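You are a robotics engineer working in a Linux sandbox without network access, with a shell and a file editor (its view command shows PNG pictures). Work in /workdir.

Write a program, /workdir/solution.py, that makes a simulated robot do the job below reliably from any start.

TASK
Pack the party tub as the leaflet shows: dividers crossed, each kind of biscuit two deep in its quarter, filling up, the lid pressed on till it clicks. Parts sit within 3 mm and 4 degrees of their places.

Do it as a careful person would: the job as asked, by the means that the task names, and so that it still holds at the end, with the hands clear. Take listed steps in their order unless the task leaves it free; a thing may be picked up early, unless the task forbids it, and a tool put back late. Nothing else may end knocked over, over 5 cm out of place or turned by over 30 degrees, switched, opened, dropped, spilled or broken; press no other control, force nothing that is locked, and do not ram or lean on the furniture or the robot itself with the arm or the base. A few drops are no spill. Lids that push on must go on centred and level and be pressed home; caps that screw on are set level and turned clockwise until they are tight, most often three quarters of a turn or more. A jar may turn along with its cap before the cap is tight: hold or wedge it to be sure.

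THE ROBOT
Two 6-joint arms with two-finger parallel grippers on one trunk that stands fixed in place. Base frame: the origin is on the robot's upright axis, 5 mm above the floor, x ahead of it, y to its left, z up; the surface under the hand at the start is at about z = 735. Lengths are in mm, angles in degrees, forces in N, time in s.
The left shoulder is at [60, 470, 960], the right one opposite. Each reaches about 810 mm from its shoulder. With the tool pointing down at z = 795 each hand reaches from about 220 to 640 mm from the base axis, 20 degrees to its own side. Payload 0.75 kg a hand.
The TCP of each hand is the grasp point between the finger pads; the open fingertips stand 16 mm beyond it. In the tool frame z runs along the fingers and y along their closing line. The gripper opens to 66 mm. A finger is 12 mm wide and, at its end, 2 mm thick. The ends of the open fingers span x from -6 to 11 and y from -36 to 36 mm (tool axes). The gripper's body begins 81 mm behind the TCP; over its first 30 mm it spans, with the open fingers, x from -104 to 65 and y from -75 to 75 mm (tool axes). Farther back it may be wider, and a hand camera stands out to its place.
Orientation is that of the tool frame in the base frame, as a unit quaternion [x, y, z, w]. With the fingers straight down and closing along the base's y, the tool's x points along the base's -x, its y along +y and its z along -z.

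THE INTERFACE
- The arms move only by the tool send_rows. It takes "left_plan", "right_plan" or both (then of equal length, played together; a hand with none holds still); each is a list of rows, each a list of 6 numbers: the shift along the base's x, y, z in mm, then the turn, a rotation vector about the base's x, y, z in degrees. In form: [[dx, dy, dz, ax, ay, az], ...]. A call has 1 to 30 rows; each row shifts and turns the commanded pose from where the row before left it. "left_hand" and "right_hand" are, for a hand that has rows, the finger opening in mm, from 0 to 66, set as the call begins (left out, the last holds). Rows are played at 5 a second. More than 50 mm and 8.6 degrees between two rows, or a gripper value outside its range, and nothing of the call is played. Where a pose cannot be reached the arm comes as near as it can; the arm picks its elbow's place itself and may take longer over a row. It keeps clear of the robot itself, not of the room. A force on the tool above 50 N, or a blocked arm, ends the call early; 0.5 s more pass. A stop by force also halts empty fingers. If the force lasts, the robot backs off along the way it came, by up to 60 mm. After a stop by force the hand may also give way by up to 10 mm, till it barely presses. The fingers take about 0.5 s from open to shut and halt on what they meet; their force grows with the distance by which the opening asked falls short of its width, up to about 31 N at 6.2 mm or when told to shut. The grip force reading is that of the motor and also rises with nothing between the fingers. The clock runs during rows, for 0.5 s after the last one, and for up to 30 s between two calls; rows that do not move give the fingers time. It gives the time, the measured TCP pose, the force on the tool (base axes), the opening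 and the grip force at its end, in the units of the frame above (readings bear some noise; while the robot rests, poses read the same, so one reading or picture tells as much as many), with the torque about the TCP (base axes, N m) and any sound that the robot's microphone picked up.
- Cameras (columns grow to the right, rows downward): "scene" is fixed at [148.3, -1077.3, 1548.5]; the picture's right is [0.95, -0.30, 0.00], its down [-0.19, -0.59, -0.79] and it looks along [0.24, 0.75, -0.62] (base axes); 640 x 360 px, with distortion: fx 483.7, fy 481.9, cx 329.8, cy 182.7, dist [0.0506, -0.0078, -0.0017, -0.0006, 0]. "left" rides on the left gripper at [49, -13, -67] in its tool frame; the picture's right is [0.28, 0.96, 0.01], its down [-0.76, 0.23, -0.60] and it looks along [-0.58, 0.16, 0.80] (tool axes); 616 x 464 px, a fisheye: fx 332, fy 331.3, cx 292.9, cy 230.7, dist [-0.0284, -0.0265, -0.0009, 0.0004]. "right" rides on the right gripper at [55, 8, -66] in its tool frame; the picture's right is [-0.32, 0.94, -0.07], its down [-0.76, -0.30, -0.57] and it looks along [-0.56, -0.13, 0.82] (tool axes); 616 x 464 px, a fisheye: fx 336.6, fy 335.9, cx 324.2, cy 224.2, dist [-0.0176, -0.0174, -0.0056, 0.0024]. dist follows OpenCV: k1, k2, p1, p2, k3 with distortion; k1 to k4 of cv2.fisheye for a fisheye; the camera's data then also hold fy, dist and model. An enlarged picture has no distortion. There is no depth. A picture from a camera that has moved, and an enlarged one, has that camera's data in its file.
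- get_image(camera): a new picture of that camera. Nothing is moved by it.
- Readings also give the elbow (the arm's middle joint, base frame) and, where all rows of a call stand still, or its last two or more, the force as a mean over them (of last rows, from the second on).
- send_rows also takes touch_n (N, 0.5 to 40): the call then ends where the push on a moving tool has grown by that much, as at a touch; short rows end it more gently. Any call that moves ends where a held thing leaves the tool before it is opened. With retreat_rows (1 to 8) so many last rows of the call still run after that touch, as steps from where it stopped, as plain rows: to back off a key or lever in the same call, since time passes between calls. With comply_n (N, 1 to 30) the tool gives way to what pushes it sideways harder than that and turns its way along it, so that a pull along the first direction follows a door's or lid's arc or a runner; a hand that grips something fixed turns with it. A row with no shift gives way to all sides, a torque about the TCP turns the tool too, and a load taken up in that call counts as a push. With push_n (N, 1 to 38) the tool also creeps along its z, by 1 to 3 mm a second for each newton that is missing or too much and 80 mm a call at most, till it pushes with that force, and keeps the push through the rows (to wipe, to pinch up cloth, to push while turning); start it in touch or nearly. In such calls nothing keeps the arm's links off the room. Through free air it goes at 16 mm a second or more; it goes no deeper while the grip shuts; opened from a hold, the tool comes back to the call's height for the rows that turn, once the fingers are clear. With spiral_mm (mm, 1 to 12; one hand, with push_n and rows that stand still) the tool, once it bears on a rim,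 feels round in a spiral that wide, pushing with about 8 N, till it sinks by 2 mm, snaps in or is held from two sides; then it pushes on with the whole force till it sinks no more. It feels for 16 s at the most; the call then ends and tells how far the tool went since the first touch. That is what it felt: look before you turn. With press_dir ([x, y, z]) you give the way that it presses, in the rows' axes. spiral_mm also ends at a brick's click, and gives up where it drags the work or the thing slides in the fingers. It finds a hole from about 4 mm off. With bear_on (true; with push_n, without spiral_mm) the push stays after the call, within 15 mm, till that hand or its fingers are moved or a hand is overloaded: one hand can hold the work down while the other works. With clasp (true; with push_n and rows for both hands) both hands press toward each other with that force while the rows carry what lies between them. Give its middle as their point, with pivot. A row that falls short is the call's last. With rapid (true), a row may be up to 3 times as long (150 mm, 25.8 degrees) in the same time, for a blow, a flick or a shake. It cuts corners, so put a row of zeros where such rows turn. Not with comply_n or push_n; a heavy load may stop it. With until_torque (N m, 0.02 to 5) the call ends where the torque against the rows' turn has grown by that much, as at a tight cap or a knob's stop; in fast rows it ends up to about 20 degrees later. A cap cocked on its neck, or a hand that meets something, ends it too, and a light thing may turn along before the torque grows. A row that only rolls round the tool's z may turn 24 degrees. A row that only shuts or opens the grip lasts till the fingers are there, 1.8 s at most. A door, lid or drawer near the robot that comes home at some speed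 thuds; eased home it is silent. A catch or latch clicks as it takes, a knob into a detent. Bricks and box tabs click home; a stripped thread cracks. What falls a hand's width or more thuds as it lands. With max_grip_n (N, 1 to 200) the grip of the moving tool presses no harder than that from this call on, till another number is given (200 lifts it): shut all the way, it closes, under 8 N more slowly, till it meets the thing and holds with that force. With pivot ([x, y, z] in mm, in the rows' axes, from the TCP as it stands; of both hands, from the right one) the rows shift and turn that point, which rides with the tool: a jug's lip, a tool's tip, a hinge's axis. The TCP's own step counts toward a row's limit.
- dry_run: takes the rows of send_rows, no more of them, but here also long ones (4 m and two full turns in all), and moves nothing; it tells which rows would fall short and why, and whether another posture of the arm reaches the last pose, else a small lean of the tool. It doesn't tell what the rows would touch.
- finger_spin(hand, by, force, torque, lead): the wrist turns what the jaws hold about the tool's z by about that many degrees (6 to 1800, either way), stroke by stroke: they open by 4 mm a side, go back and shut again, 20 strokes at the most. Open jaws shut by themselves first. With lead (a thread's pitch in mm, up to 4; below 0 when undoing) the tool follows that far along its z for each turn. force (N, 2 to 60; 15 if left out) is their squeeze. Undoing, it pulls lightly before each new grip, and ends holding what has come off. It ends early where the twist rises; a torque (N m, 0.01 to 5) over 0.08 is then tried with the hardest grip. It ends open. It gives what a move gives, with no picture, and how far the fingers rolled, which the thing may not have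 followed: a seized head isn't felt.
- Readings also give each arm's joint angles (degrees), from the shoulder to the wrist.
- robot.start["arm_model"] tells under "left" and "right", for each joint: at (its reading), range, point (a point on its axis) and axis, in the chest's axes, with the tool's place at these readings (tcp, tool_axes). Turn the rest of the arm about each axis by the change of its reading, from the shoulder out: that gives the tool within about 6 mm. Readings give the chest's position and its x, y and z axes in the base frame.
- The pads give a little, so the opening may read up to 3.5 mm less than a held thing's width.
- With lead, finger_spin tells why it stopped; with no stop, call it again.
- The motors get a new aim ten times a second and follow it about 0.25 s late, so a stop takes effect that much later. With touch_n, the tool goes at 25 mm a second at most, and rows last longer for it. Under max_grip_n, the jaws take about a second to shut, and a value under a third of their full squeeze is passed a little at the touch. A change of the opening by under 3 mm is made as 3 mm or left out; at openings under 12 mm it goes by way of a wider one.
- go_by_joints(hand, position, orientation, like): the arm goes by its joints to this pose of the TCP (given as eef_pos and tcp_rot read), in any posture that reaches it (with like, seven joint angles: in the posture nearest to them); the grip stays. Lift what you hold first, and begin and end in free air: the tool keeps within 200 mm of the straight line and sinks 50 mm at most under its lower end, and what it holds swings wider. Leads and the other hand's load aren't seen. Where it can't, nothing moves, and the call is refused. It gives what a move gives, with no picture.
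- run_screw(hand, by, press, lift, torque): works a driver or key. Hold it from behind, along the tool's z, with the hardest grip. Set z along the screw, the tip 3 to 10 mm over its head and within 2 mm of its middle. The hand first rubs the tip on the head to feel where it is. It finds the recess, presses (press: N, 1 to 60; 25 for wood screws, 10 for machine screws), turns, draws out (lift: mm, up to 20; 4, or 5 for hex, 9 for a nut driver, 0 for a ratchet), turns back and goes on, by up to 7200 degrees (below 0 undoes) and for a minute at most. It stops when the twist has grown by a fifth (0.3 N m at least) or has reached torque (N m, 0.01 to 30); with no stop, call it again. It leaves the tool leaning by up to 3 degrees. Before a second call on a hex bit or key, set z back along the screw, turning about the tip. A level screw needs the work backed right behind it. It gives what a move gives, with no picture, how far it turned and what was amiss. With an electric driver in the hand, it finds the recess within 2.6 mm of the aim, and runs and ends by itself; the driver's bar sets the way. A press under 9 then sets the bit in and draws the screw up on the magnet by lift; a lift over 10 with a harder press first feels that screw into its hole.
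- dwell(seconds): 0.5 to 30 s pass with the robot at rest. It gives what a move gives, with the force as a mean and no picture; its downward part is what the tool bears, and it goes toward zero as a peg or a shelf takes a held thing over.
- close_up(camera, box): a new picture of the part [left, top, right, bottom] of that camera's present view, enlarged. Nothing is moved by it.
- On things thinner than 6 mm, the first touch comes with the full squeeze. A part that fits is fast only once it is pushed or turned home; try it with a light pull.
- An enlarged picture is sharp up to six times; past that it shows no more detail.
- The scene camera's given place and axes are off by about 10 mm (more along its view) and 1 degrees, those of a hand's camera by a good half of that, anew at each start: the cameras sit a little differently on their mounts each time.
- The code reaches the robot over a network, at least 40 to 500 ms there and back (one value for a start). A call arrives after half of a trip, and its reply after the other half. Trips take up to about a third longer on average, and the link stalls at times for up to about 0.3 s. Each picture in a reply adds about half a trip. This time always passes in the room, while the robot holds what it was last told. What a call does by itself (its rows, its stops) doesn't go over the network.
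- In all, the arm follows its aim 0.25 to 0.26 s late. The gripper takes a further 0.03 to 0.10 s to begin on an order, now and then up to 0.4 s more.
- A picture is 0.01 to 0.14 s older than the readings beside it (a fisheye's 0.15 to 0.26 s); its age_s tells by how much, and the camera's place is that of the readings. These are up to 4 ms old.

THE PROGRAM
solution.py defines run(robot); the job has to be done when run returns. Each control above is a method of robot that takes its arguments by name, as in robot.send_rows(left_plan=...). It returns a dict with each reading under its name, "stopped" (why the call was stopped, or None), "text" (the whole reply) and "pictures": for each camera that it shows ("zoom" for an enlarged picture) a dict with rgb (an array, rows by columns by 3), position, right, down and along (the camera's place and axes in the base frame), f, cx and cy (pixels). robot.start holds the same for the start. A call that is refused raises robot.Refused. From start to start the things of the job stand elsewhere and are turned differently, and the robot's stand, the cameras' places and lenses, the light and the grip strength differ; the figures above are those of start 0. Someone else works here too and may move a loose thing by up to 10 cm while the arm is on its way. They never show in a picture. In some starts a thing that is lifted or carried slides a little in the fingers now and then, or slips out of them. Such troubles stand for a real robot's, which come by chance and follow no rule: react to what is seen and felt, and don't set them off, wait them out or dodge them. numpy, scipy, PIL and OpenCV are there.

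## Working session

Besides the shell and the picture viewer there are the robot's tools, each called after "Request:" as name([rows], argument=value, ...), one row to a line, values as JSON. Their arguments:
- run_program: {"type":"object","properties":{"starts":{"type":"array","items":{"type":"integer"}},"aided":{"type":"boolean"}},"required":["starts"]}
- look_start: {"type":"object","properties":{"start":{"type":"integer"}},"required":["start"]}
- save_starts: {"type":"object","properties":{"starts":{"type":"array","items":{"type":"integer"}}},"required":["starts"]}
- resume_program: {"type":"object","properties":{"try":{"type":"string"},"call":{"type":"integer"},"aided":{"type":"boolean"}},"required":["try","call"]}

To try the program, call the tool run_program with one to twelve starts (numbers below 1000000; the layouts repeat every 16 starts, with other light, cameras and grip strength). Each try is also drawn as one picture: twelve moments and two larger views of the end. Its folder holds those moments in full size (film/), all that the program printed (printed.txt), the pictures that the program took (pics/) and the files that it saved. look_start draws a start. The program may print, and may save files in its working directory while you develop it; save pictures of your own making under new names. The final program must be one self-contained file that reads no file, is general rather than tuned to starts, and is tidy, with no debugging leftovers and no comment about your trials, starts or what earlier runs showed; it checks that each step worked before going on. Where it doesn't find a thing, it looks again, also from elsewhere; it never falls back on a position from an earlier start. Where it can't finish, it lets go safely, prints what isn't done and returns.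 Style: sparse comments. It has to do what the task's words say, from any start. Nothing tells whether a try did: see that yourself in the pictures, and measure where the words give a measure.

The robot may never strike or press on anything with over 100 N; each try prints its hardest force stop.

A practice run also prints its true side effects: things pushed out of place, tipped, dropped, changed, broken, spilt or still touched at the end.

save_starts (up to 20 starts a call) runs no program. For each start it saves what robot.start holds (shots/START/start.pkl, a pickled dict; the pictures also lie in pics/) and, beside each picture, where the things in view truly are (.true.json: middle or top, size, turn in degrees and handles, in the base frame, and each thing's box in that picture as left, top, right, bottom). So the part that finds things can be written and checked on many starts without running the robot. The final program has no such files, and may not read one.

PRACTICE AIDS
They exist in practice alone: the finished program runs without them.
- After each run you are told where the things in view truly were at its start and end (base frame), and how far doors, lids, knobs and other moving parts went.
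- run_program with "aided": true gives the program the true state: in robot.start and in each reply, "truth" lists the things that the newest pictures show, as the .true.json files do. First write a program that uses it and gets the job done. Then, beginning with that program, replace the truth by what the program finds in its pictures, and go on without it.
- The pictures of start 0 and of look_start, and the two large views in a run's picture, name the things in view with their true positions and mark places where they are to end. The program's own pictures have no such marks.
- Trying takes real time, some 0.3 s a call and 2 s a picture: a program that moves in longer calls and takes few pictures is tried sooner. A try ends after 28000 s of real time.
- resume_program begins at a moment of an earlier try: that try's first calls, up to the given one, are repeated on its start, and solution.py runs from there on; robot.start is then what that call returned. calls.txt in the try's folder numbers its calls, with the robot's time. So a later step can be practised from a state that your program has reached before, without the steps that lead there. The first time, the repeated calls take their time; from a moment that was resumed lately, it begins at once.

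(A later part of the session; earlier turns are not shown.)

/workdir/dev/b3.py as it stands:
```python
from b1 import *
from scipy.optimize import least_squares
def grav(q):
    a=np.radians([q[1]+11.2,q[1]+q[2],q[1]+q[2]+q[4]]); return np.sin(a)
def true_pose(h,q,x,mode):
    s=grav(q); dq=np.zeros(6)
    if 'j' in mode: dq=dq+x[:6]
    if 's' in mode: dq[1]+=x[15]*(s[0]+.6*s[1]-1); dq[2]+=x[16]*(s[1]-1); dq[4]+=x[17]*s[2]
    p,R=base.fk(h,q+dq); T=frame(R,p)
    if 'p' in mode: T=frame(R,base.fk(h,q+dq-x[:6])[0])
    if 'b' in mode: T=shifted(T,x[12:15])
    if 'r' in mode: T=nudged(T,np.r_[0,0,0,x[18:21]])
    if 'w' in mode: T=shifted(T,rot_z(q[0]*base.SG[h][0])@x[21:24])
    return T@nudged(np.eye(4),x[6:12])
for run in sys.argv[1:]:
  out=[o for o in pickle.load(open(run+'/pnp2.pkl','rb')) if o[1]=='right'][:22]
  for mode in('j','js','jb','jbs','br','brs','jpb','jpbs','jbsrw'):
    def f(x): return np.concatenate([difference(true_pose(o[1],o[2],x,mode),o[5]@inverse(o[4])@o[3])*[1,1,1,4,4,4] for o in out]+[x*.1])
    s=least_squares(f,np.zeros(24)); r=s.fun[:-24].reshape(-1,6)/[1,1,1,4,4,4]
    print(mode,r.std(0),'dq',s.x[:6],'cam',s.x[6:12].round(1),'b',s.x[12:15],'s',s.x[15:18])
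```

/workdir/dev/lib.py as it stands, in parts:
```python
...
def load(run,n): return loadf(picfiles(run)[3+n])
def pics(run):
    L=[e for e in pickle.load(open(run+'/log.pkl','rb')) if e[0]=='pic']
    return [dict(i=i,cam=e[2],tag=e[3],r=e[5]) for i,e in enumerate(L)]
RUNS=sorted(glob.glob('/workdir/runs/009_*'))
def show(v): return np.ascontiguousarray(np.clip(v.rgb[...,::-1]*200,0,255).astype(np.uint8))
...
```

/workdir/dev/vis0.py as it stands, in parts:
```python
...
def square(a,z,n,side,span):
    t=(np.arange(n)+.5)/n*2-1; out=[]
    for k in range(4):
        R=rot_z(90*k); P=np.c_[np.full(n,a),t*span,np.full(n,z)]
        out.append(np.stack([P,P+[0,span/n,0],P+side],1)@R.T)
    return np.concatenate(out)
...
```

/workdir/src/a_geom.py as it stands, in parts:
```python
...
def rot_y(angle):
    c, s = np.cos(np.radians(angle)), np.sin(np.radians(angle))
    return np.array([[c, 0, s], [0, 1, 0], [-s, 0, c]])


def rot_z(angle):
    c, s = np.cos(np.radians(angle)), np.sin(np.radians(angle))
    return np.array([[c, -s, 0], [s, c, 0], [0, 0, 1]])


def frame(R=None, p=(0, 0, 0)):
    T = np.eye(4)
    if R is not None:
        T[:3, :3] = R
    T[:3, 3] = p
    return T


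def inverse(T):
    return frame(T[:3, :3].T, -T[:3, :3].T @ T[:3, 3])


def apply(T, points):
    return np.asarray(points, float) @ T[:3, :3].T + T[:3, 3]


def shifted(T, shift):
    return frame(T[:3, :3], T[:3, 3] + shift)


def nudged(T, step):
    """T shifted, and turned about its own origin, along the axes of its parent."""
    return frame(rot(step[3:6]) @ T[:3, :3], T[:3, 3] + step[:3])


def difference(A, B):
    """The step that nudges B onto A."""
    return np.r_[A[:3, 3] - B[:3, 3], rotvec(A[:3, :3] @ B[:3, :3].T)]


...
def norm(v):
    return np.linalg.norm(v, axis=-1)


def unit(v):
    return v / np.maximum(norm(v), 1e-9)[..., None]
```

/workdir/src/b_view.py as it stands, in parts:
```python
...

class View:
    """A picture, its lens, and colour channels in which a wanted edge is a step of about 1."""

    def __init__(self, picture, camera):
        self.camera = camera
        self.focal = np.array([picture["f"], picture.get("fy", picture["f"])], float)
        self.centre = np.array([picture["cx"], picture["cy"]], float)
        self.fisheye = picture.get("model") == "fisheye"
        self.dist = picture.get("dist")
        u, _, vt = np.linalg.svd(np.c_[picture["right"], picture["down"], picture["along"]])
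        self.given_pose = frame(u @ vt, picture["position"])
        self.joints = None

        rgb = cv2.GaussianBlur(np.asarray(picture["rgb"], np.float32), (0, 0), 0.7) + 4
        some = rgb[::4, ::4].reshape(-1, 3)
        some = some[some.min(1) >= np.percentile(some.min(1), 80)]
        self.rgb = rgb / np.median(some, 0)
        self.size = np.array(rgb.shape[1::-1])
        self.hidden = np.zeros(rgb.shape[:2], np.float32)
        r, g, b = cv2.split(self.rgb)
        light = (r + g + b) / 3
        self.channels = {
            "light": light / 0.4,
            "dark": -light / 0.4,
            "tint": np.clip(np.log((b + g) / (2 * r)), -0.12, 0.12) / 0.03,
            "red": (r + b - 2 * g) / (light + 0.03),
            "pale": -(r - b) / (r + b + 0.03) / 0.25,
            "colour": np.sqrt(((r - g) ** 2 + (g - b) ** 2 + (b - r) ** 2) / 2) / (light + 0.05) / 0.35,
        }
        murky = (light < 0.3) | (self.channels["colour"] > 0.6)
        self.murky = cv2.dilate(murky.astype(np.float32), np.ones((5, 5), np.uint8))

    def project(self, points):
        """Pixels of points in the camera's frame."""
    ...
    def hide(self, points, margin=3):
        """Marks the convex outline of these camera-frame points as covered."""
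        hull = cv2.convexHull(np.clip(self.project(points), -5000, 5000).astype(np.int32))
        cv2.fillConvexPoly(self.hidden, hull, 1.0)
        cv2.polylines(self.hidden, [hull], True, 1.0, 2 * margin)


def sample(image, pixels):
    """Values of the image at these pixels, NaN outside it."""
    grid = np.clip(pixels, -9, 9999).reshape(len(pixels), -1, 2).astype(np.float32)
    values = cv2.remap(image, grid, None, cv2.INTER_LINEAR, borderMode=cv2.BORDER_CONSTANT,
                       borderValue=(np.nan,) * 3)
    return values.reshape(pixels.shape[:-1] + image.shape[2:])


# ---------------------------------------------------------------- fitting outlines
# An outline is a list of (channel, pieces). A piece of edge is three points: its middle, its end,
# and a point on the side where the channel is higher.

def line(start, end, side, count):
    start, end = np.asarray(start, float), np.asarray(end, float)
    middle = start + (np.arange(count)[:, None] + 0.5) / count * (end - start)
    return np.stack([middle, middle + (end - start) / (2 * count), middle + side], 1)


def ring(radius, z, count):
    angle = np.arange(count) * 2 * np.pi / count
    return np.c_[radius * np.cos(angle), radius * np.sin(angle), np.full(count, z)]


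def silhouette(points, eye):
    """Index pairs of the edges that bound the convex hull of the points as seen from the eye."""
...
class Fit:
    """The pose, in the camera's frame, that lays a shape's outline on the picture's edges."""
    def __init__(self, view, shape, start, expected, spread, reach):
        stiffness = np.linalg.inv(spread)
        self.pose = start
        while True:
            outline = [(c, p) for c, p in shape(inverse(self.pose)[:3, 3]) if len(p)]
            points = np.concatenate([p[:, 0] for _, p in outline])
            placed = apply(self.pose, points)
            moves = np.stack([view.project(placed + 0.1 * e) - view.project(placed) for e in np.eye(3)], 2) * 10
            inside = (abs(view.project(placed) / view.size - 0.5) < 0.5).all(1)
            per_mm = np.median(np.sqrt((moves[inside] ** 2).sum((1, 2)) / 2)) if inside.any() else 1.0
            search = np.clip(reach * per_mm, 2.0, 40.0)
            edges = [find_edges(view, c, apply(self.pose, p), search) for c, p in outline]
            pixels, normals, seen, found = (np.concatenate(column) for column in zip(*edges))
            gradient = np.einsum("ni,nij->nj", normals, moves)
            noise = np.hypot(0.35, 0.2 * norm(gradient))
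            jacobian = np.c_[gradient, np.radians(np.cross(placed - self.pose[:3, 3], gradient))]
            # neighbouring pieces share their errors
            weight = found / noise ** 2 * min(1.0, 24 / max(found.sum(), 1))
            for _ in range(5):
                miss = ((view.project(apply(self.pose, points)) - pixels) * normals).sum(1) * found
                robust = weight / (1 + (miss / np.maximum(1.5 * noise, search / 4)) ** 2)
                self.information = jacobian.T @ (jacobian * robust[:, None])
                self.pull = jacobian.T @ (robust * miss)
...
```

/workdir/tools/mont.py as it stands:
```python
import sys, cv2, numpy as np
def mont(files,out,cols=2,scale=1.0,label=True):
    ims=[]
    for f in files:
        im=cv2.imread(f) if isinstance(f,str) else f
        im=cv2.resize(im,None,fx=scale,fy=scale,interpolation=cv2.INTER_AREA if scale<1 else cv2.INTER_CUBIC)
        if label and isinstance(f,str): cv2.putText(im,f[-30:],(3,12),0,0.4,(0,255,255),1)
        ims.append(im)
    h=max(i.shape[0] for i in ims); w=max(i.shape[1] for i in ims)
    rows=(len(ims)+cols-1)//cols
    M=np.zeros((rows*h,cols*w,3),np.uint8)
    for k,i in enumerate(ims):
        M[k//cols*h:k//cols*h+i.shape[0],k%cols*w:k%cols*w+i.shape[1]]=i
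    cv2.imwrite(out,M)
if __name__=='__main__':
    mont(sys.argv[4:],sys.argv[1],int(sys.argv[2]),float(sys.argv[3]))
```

View /workdir/view/a.png

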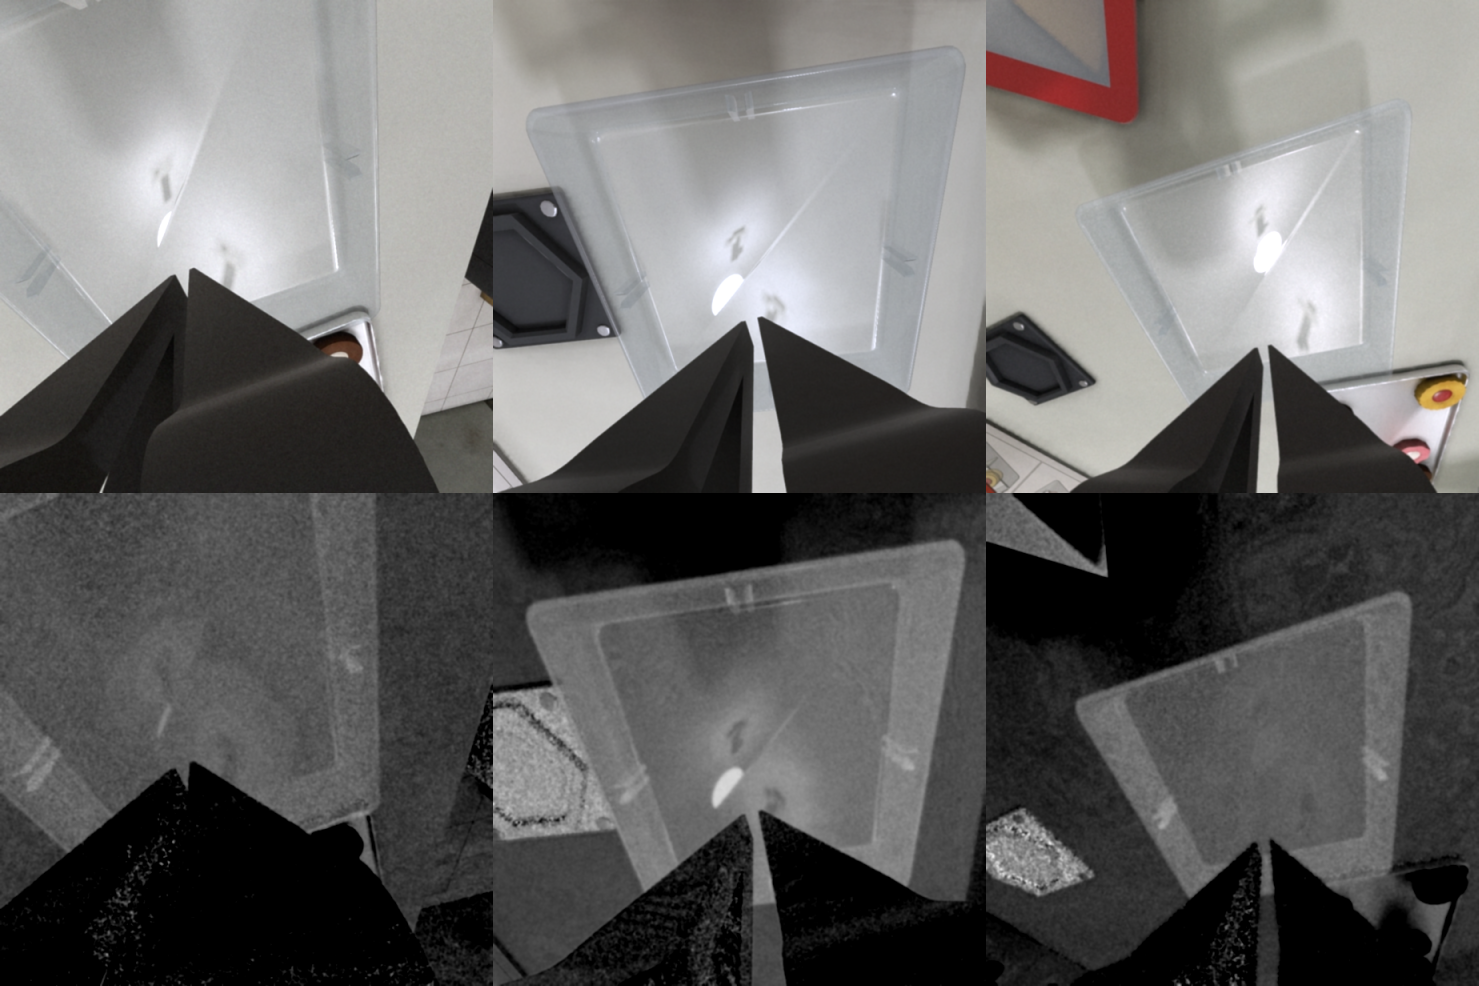

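```bash
cd /workdir && (timeout 500 python3 dev/b3.py runs/007_start12 runs/007_start14 2>&1 | grep -E "^(j|jb|js|jbs) " ); cat > dev/v2.py <<'E'
from lib import *
ims=[]
for run in RUNS[0:3]:
    for p in pics(run):
        if p['tag'] in('biscz','lidz','divxz'):
            v=View(load(run,p['i']),p['cam']); ims.append(show(v))
mont(ims,'view/a.png',4,.62)
E
python3 dev/v2.py
```

```text
j [ 1.86  1.09  0.54  0.15  0.34  0.21] dq [-1.19 -0.58  1.08  2.85 -0.88  0.70] cam [ 1.70  0.10 -1.60 -0.30  0.40  0.70] b [ 0.00  0.00  0.00] s [ 0.00  0.00  0.00]
js [ 1.48  1.05  0.61  0.16  0.37  0.20] dq [-1.19 -0.55  1.72  2.86 -1.22  0.69] cam [ 1.80  0.20 -3.10 -0.30  0.40  0.70] b [ 0.00 -0.00  0.00] s [-0.47  4.95 -0.47]
jb [ 1.02  1.07  0.49  0.19  0.33  0.20] dq [-0.54 -0.92  1.16  2.89 -0.62  1.02] cam [ 2.00  0.80 -5.80 -0.40  0.40  1.00] b [ 3.55 -3.15 -6.15] s [ 0.00  0.00  0.00]
jbs [ 0.96  0.96  0.46  0.20  0.33  0.20] dq [-0.60 -1.01  1.41  2.90 -0.66  0.99] cam [ 2.00  0.80 -7.10 -0.30  0.40  1.00] b [ 3.53 -2.60 -7.55] s [-0.01  1.95 -0.71]
j [ 1.14  0.49  1.33  0.24  0.39  0.13] dq [-0.50 -0.49  0.84  0.92 -0.44 -0.10] cam [-1.90  8.40 -8.30 -0.20  0.30 -0.10] b [ 0.00  0.00  0.00] s [ 0.00  0.00  0.00]
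js [ 1.11  0.74  1.20  0.18  0.38  0.13] dq [-0.51 -0.40  0.88  0.99 -0.76 -0.11] cam [-2.10  8.30 -9.50 -0.10  0.20 -0.10] b [-0.00 -0.00 -0.00] s [-0.10 -1.51 -2.00]
jb [ 1.06  0.57  1.08  0.24  0.38  0.10] dq [-0.45 -1.05  0.64  0.89  0.33 -0.05] cam [ -1.60   8.60 -12.60  -0.20   0.30  -0.10] b [ 0.99  0.61 -9.62] s [ 0.00  0.00  0.00]
jbs [ 1.02  0.70  1.02  0.15  0.32  0.12] dq [-0.39 -1.37  0.60  0.97  0.36 -0.04] cam [ -1.80   8.50 -14.80  -0.10   0.20  -0.00] b [  1.97   0.81 -13.42] s [ 0.49 -2.25 -2.42]
```

View /workdir/view/a.png

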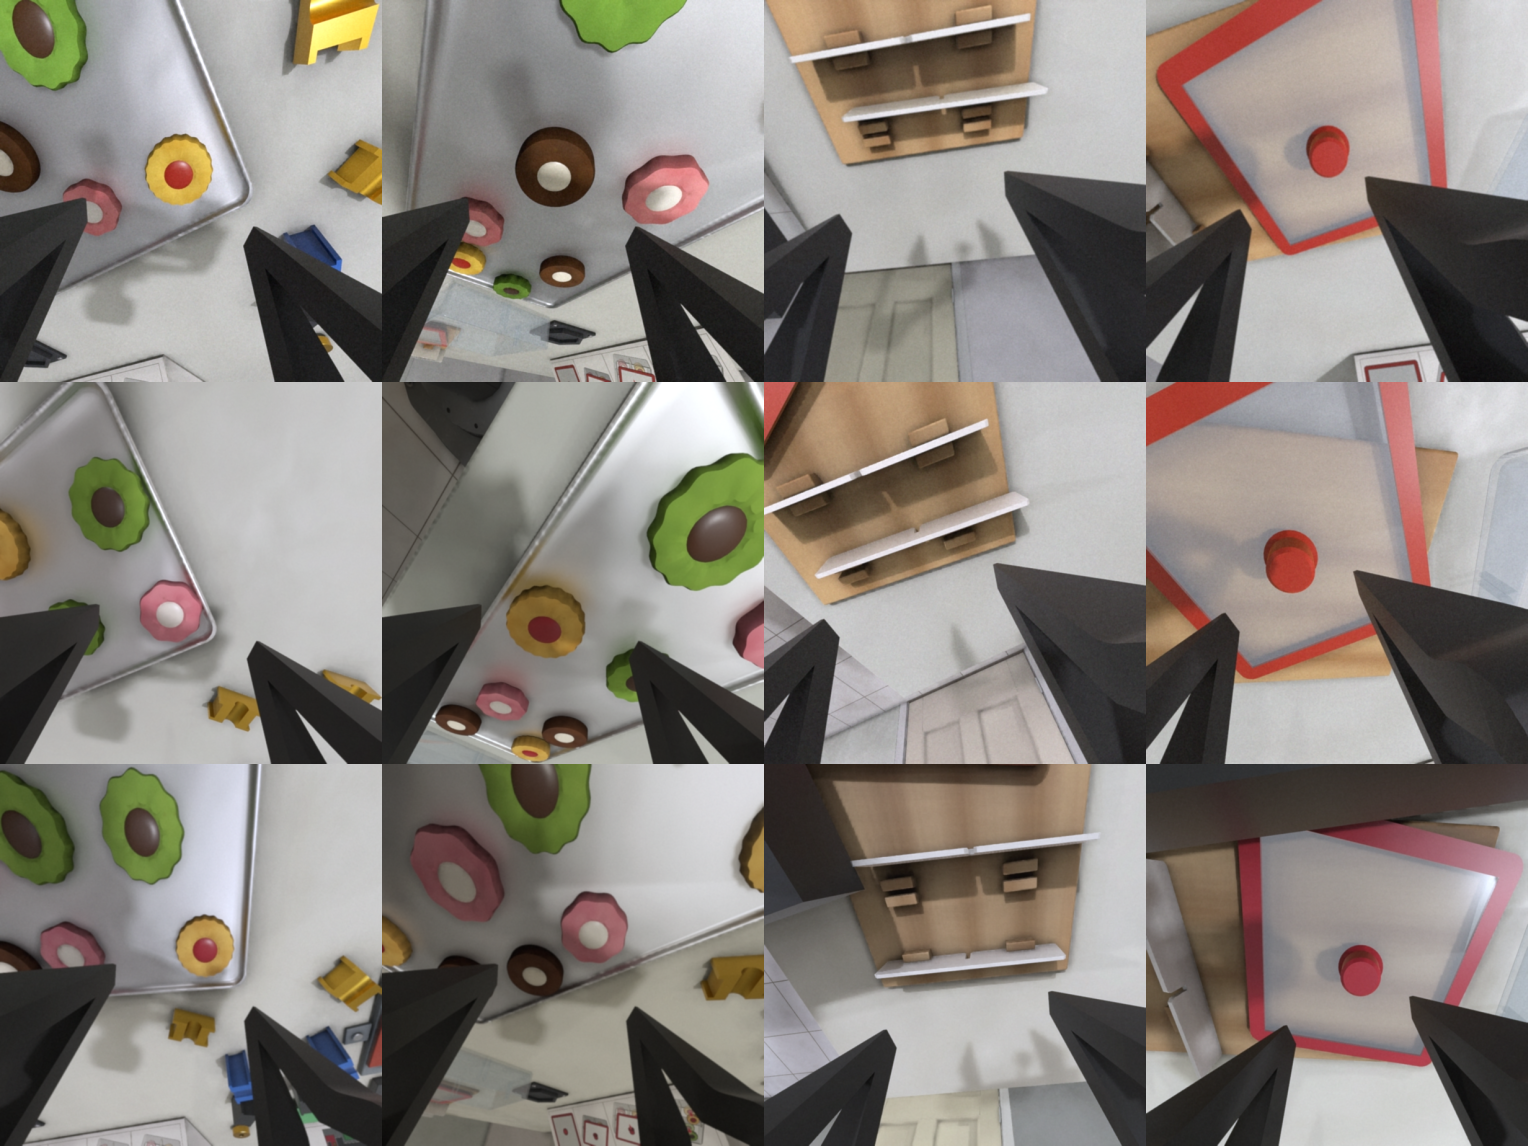

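```bash
cd /workdir && cat > src/c_shapes.py <<'E'
# ---------------------------------------------------------------- shapes
# Sizes are those of a tub 160 mm wide; the scale of the set at hand is estimated from the pictures.
# Each shape has its origin in the middle of its foot and gives the outline seen from an eye.

TUB_HALF, TUB_FOOT_HALF, TUB_HEIGHT, TUB_FLOOR = 80.0, 75.1, 46.8, 1.7
DIVIDER_HALF, DIVIDER_HEIGHT = 76.15, 34.0
LID_HALF, LID_PANE_HALF, LID_RIM, KNOB_RADIUS, KNOB_TOP = 80.9, 68.85, 9.8, 11.0, 31.9
BISCUIT_RADIUS, BISCUIT_HEIGHT, FILLING_RADIUS = 20.4, 12.0, 8.6
BOARD_TOP, TRAY_FLOOR = 8.0, 3.6
SIDES = [rot_z(90 * i) for i in range(4)]


def tub_shape(eye):
    pieces = []
    for R in SIDES:
        x, _, z = eye @ R
        band = abs(TUB_FOOT_HALF + (x - TUB_FOOT_HALF) * TUB_HEIGHT / z - TUB_HALF)
        if x < TUB_HALF or band > 5:
            down = [TUB_FOOT_HALF - TUB_HALF, 0, -TUB_HEIGHT]
            pieces.append(line([TUB_HALF, -70, TUB_HEIGHT], [TUB_HALF, 70, TUB_HEIGHT], unit(np.array(down)), 10) @ R.T)
            if band > 5:
                pieces.append(line([TUB_FOOT_HALF, -66, TUB_FLOOR], [TUB_FOOT_HALF, 66, TUB_FLOOR],
                                   -unit(np.array(down)), 8) @ R.T)
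    return [("tint", np.concatenate(pieces), 0.3)]


def divider_shape(eye, slot_up):
    h, end, face = DIVIDER_HEIGHT, DIVIDER_HALF, np.copysign(1.5, eye[1])
    slant = abs(eye[1]) / np.hypot(eye[1], eye[2])
    bright, pale = [], []
    for s in (-1, 1):
        for y in (-1.5, 1.5):
            bright.append(line([5 * s, y, h], [(end - 3) * s, y, h], [0, -y, 0], 8))
        if eye[0] * s < end:
            bright += 2 * [line([end * s, -1, h], [end * s, 1, h], [-s, 0, 0], 1)]
        if slot_up:
            bright += 2 * [line([2.6 * s, -1, h], [2.6 * s, 1, h], [s, 0, 0], 1)]
        if slant > 0.12:
            low = h / 2 + 2 if slot_up else 4
            pale.append(line([5 * s, face, 0], [(end - 5) * s, face, 0], UP, 5))
            pale.append(line([1.7 * s, face, low], [1.7 * s, face, low + 11], [s, 0, 0], 2))
    return [(channel, np.concatenate(parts), 0.2) for channel, parts in (("light", bright), ("pale", pale)) if parts]


def round_outline(points, eye):
    """Pieces along the silhouette of a convex body."""
    middle = points.mean(0)
    return np.concatenate([line(points[i], points[j], 0.1 * (middle - (points[i] + points[j]) / 2), 1)
                           for i, j in silhouette(points, eye)])


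def lid_shape(eye):
    pieces = []
    for R in SIDES:
        x = (eye @ R)[0]
        if x < LID_HALF:
            pieces.append(line([LID_HALF, -72, 9.3], [LID_HALF, 72, 9.3], [-1, 0, 0], 10) @ R.T)
        pieces.append(line([LID_PANE_HALF, -64, 10.1], [LID_PANE_HALF, 64, 10.1], [1, 0, 0], 10) @ R.T)
    return [("red", np.concatenate(pieces), 0.2)]


def biscuit_shape(eye):
    body = np.r_[ring(BISCUIT_RADIUS, 1.0, 24), ring(BISCUIT_RADIUS, 9.0, 24)]
    return [("colour", round_outline(body, eye), 0.7),
            ("any", round_outline(ring(FILLING_RADIUS, 9.0, 16), eye), 0.35)]


def finger_corners(opening, side, length=40.0):
    """The tapered end of a finger, in the tool's frame."""
    return np.array([[x + dx * h, side * (opening / 2 + y + (dy + twist * front) * h), 16 - h]
                     for h in (0, length)
                     for front, (x, dx) in enumerate(((-1.47, -0.36), (8.38, 0.2)))
                     for y, dy, twist in ((-0.05, 0.101, 0.01), (1.95, 0.425, 0.016))])


def finger_shape(eye, opening):
    pieces = []
    for side in (-1, 1):
        corners = finger_corners(opening, side)
        for i, j in silhouette(corners, eye):
            a, b = corners[i], corners[j]
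            if min(i, j) < 4 and norm(b - a) > 4:
                pieces.append(line(a + unit(b - a), b - unit(b - a), 0.2 * (corners.mean(0) - (a + b) / 2),
                                   8 if norm(b - a) > 20 else 3))
    return [("dark", np.concatenate(pieces), 0.03)]
E
cat > src/d_world.py <<'E'
# ---------------------------------------------------------------- kinematics

SHOULDERS = {"left": np.array([60.0, 470.0, 960.0]), "right": np.array([60.0, -470.0, 960.0])}
JOINT_SIGNS = {"left": np.array([-1, 1, 1, -1, 1, -1]), "right": np.ones(6)}
UPPER_ARM, FOREARM, HAND = np.array([59.55, 0.0, 300.0]), 300.0, 199.8


def forward(side, q):
    R = rot_z(q[0]) @ rot_y(q[1])
    p = SHOULDERS[side] + R @ UPPER_ARM
    R = R @ rot_y(q[2])
    p = p + R[:, 2] * FOREARM
    R = R @ rot_z(q[3]) @ rot_y(q[4]) @ rot_z(q[5])
    return frame(R, p + R[:, 2] * HAND)


def wrist_of(side, T):
    return T[:3, 3] - HAND * T[:3, 2] - SHOULDERS[side]


def backward(side, T):
    """Joint angles, elbow up, for a tool pose."""
    wrist, upper = wrist_of(side, T), norm(UPPER_ARM)
    crank = np.arctan2(UPPER_ARM[0], UPPER_ARM[2])
    bend = np.arccos(np.clip((wrist @ wrist - upper ** 2 - FOREARM ** 2) / (2 * upper * FOREARM), -1, 1))
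    lean = np.arctan2(norm(wrist[:2]), wrist[2]) - np.arctan2(FOREARM * np.sin(bend), upper + FOREARM * np.cos(bend))
    arm = np.degrees([np.arctan2(wrist[1], wrist[0]), lean - crank, bend + crank])
    M = (rot_z(arm[0]) @ rot_y(arm[1] + arm[2])).T @ T[:3, :3]
    hand = [np.arctan2(M[1, 2], M[0, 2]), np.arccos(np.clip(M[2, 2], -1, 1)), np.arctan2(M[2, 1], -M[2, 0])]
    return np.r_[arm, np.degrees(hand)]


def read_joints(reply, side):
    """The joint readings, refined by the finer reading of the tool's pose."""
    q = np.delete(np.array(reply[side + "_joint angles"], float), 2) * JOINT_SIGNS[side]
    pose = forward(side, q)
    read = frame(Rotation.from_quat(reply[side + "_tcp_rot"]).as_matrix(), reply[side + "_eef_pos"])
    weight = np.repeat([0.5, 0.85], 3)
    jacobian = np.array([difference(forward(side, q + 0.01 * e), pose) * weight / 0.01 for e in np.eye(6)])
    return q + np.linalg.solve(jacobian @ jacobian.T + np.eye(6), jacobian @ (difference(read, pose) * weight))


# ---------------------------------------------------------------- where things are

def spread(across, up, tilt, turn):
    return np.array([across, across, up, tilt, tilt, turn], float)


ARM_WANDER = spread(1.1, 1.0, 0.3, 0.2)


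class World:
    """A Kalman filter over the errors of the arms and cameras, the parts' scale and the things' poses."""

    def __init__(self, start):
        self.mean, self.cov, self.slots, self.links = np.zeros(0), np.zeros((0, 0)), {}, {}
        self.joints = {side: read_joints(start, side) for side in SHOULDERS}
        self.declare("scale", [0.05])
        self.link("table", None, frame(p=(0, 0, 738)), spread(0, 10, 0.1, 0))
        self.link("scene camera", None, given_pose(start["pictures"]["scene"]), spread(12, 12, 1, 1))
        for side in SHOULDERS:
            self.declare(side + " joints", [1.2, 1.5, 1.5, 2.5, 2.5, 2.5, 4, 4, 4])
            self.declare(side, ARM_WANDER)
            mount = inverse(forward(side, self.joints[side])) @ given_pose(start["pictures"][side])
            self.link(side + " camera", side, mount, spread(6, 6, 0.45, 0.45))

    def __getitem__(self, name):
        return self.mean[self.slots[name]]

    def declare(self, name, deviations):
        """Starts a block of the state afresh, at zero."""
        if name not in self.slots:
            self.slots[name] = np.arange(len(deviations)) + len(self.mean)
            self.mean = np.pad(self.mean, (0, len(deviations)))
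            self.cov = np.pad(self.cov, (0, len(deviations)))
        self.fade(name, 0.0, deviations)

    def fade(self, name, keep, deviations):
        slot = self.slots[name]
        self.mean[slot] *= keep
        self.cov[slot] *= keep
        self.cov[:, slot] *= keep
        self.cov[slot, slot] += np.square(deviations)

    def link(self, name, parent, anchor, deviations):
        self.links[name] = parent, anchor
        self.declare(name, deviations)

    def moved(self, side, joints):
        keep = np.exp(-norm(joints - self.joints[side]) / 60)
        self.fade(side, keep, ARM_WANDER * np.sqrt(1 - keep ** 2))
        self.joints[side] = joints

    @property
    def scale(self):
        return 1 + self["scale"][0]

    def pose(self, name, seen_from=None):
        if seen_from is not None:
            return inverse(self.pose(seen_from)) @ self.pose(name)
        if name is None:
            return np.eye(4)
        if name in SHOULDERS:
            error = self[name + " joints"]
            return nudged(shifted(forward(name, self.joints[name] + error[:6]), error[6:]), self[name])
        parent, anchor = self.links[name]
        return self.pose(parent) @ nudged(anchor, self[name])

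    def joints_for(self, side, T):
        """The readings at which the tool truly has this pose."""
        error = self[side + " joints"]
        return backward(side, shifted(nudged(T, -self[side]), -error[6:])) - error[:6]

    def chain(self, name):
        if name in SHOULDERS:
            return [name, name + " joints"]
        return [] if name is None else [name] + self.chain(self.links[name][0])

    def expect(self, name, seen_from):
        """A relative pose, shrunk to the shapes' size, and its derivative by the state."""
        def relative():
            T = self.pose(name, seen_from)
            return T if name in SHOULDERS else frame(T[:3, :3], T[:3, 3] / self.scale)

        pose, jacobian = relative(), np.zeros((6, len(self.mean)))
        for block in {"scale"} | (set(self.chain(name)) ^ set(self.chain(seen_from))):
            for i in self.slots[block]:
                self.mean[i] += 1e-4
                jacobian[:, i] = difference(relative(), pose) / 1e-4
                self.mean[i] -= 1e-4
        return pose, jacobian

    def doubt(self, name, seen_from):
        """Standard deviations of a relative pose."""
        _, jacobian = self.expect(name, seen_from)
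        return np.sqrt(np.diag(jacobian @ self.cov @ jacobian.T))

    def fit(self, view, name, shape, start=None, reach=None):
        expected, jacobian = self.expect(name, view.camera)
        cov = jacobian @ self.cov @ jacobian.T + np.diag(np.square(spread(0.1, 0.1, 0.03, 0.03)))
        if reach is None:
            reach = np.clip(2.5 * np.sqrt(cov[0, 0] + cov[1, 1]), 2.0, 12.0)
        return Fit(view, shape, expected if start is None else start, expected, cov, reach)

    def accept(self, view, name, fit):
        expected, jacobian = self.expect(name, view.camera)
        cross = self.cov @ jacobian.T
        gain = cross @ np.linalg.inv(np.eye(6) + fit.information @ jacobian @ cross)
        self.mean -= gain @ (fit.information @ difference(expected, fit.pose) + fit.pull)
        self.cov -= gain @ fit.information @ cross.T
        self.cov = (self.cov + self.cov.T) / 2
E
python3 - <<'E'
import re
s=open('/workdir/src/b_view.py').read()
s=s.replace('''class View:
''','''def given_pose(picture):
    u, _, vt = np.linalg.svd(np.c_[picture["right"], picture["down"], picture["along"]])
    return frame(u @ vt, picture["position"])


class View:
''')
s=s.replace('''        u, _, vt = np.linalg.svd(np.c_[picture["right"], picture["down"], picture["along"]])
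        self.given_pose = frame(u @ vt, picture["position"])
        self.joints = None
''','')
s=s.replace("self.camera = camera\n",'self.camera = camera + " camera"\n')
s=s.replace('''# An outline is a list of (channel, pieces). A piece of edge is three points: its middle, its end,
# and a point on the side where the channel is higher.''','''# An outline is a list of (channel, pieces, roughness in mm). A piece of edge is three points:
# its middle, its end, and a point on the side where the channel is higher.''')
s=s.replace('''            outline = [(c, p) for c, p in shape(inverse(self.pose)[:3, 3]) if len(p)]
            points = np.concatenate([p[:, 0] for _, p in outline])
''','''            outline = shape(inverse(self.pose)[:3, 3])
            points = np.concatenate([pieces[:, 0] for _, pieces, _ in outline])
            roughness = np.concatenate([np.full(len(pieces), rough) for _, pieces, rough in outline])
''')
s=s.replace("for c, p in outline]","for c, p, _ in outline]").replace("0.2 * norm(gradient))","roughness * norm(gradient))")
open('/workdir/src/b_view.py','w').write(s)
E
cat > dev/g1.py <<'E'
# EKF over the recorded pictures, things started from truth
from lib import *
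import time
from functools import partial
def hide_hand(w,v,h,op):
    T=w.pose(h,v.camera)
    for s in(-1,1):
        v.hide(apply(T,finger_corners(op,s,60)))
        v.hide(apply(T,[[x,s*(op/2+y),16-hh] for x,y,hh in[(-16,4,38),(16,4,38),(-16,18,38),(16,18,38),(20,30,45),(-20,34,45),(22,34,60),(20,6,60),(-26,6,60),(-26,34,60)]]))
def calib(w,v,h,op):
    T=w.pose(h,v.camera); sh=partial(finger_shape,opening=op)
    P=apply(T,sh(inverse(T)[:3,3])[0][1]); uv=v.project(P); t=uv[:,1]-uv[:,0]; n=unit(t[:,::-1]*[1,-1]); n*=np.sign(((uv[:,2]-uv[:,0])*n).sum(1))[:,None]
    S=np.array(list(itertools.product(np.arange(-18,18.1,1),np.arange(-18,18.1,1),np.arange(-18,18.1,3))))
    U=v.project(P[None,:,0]+S[:,None]); d=np.clip(v.channels['light'],0,1.2)
    sc=np.nansum(sample(d,U-3*n)-sample(d,U+3*n),1)
    f=w.fit(v,h,sh,shifted(T,S[sc.argmax()]),2.5); w.accept(v,h,f); return f
def world_of(run):
    P=pics(run); L=[p for p in P if p['cam']=='left'][0]; R=[p for p in P if p['cam']=='right'][0]
    st={**L['r'],**{k:v for k,v in R['r'].items() if k.startswith('right')}}
    st['pictures']={'left':load(run,L['i']),'right':load(run,R['i']),'scene':load(run,[p for p in P if p['cam']=='scene'][0]['i'])}
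    w=World(st)
    for h in('left','right'): f=calib(w,View(st['pictures'][h],h),h,st[h+'_opening'])
    return w
if __name__=='__main__':
    ims=[]
    for run in RUNS:
        w=world_of(run); print(run,w['left camera'],w['right camera'],w.doubt('right','right camera'))
        for p in pics(run):
            if p['tag'] in('div1','lid') and len(ims)<6:
                v=View(load(run,p['i']),'right'); hide_hand(w,v,'right',p['r']['right_opening']); im=show(v); im[...,2]=np.where(v.hidden>0,200,im[...,2]); ims.append(im)
    mont(ims,'view/a.png',3,.7)
E
python3 dev/g1.py
```

```text
/workdir/runs/009_start16 [ 0.37 -0.53  1.49  0.22 -0.27  0.04] [-5.88 -1.74  1.10  0.60  0.18 -1.48] [ 0.07  0.06  0.11  0.14  0.19  0.05]
/workdir/runs/009_start17 [-5.79  3.69  5.06 -0.28 -0.30  0.03] [-0.10  3.64 -0.01  0.04  0.27 -0.23] [ 0.06  0.06  0.13  0.13  0.21  0.05]
/workdir/runs/009_start18 [ 3.86 -5.75 -5.06 -0.77  0.31 -0.08] [-0.12 -1.21  0.84 -0.16 -0.19  0.15] [ 0.07  0.06  0.12  0.14  0.22  0.05]
/workdir/runs/009_start19 [-2.02 -4.47  2.25 -0.53  0.04 -0.10] [ 5.06  7.06  1.91  0.04  0.19 -0.24] [ 0.08  0.06  0.13  0.16  0.28  0.09]
/workdir/runs/009_start20 [-0.05 -4.25 -2.75 -0.41  0.20 -0.36] [ 2.21  7.51 -5.98  0.36 -0.20  0.15] [ 0.05  0.07  0.11  0.14  0.21  0.05]
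/workdir/runs/009_start23 [-7.56 -0.36 10.85  0.35  0.12 -0.57] [ 10.03   4.13 -16.08   0.05  -0.09  -0.31] [ 0.05  0.09  0.17  0.16  0.25  0.06]
/workdir/runs/009_start24 [-3.64  2.34 -0.45 -0.09  0.31  0.44] [-2.90  0.55  6.12 -0.32  0.07  0.42] [ 0.09  0.04  0.09  0.12  0.19  0.04]
/workdir/runs/009_start26 [ 4.99  0.41 -9.44 -0.50  0.28  0.37] [-3.13 -4.39  1.95 -0.07  0.03 -0.12] [ 0.08  0.04  0.10  0.12  0.19  0.04]
/workdir/runs/009_start27 [ 4.43 -4.52 -7.70 -0.22 -0.20 -0.44] [-2.20  7.17 -2.62  0.23 -0.42  0.52] [ 0.07  0.06  0.12  0.14  0.22  0.05]
/workdir/runs/009_start29 [-2.56 -2.22 -9.46  0.20  0.25 -0.17] [-5.88 -1.44 -2.91 -0.01 -0.92 -0.25] [ 0.07  0.06  0.10  0.13  0.20  0.05]
```

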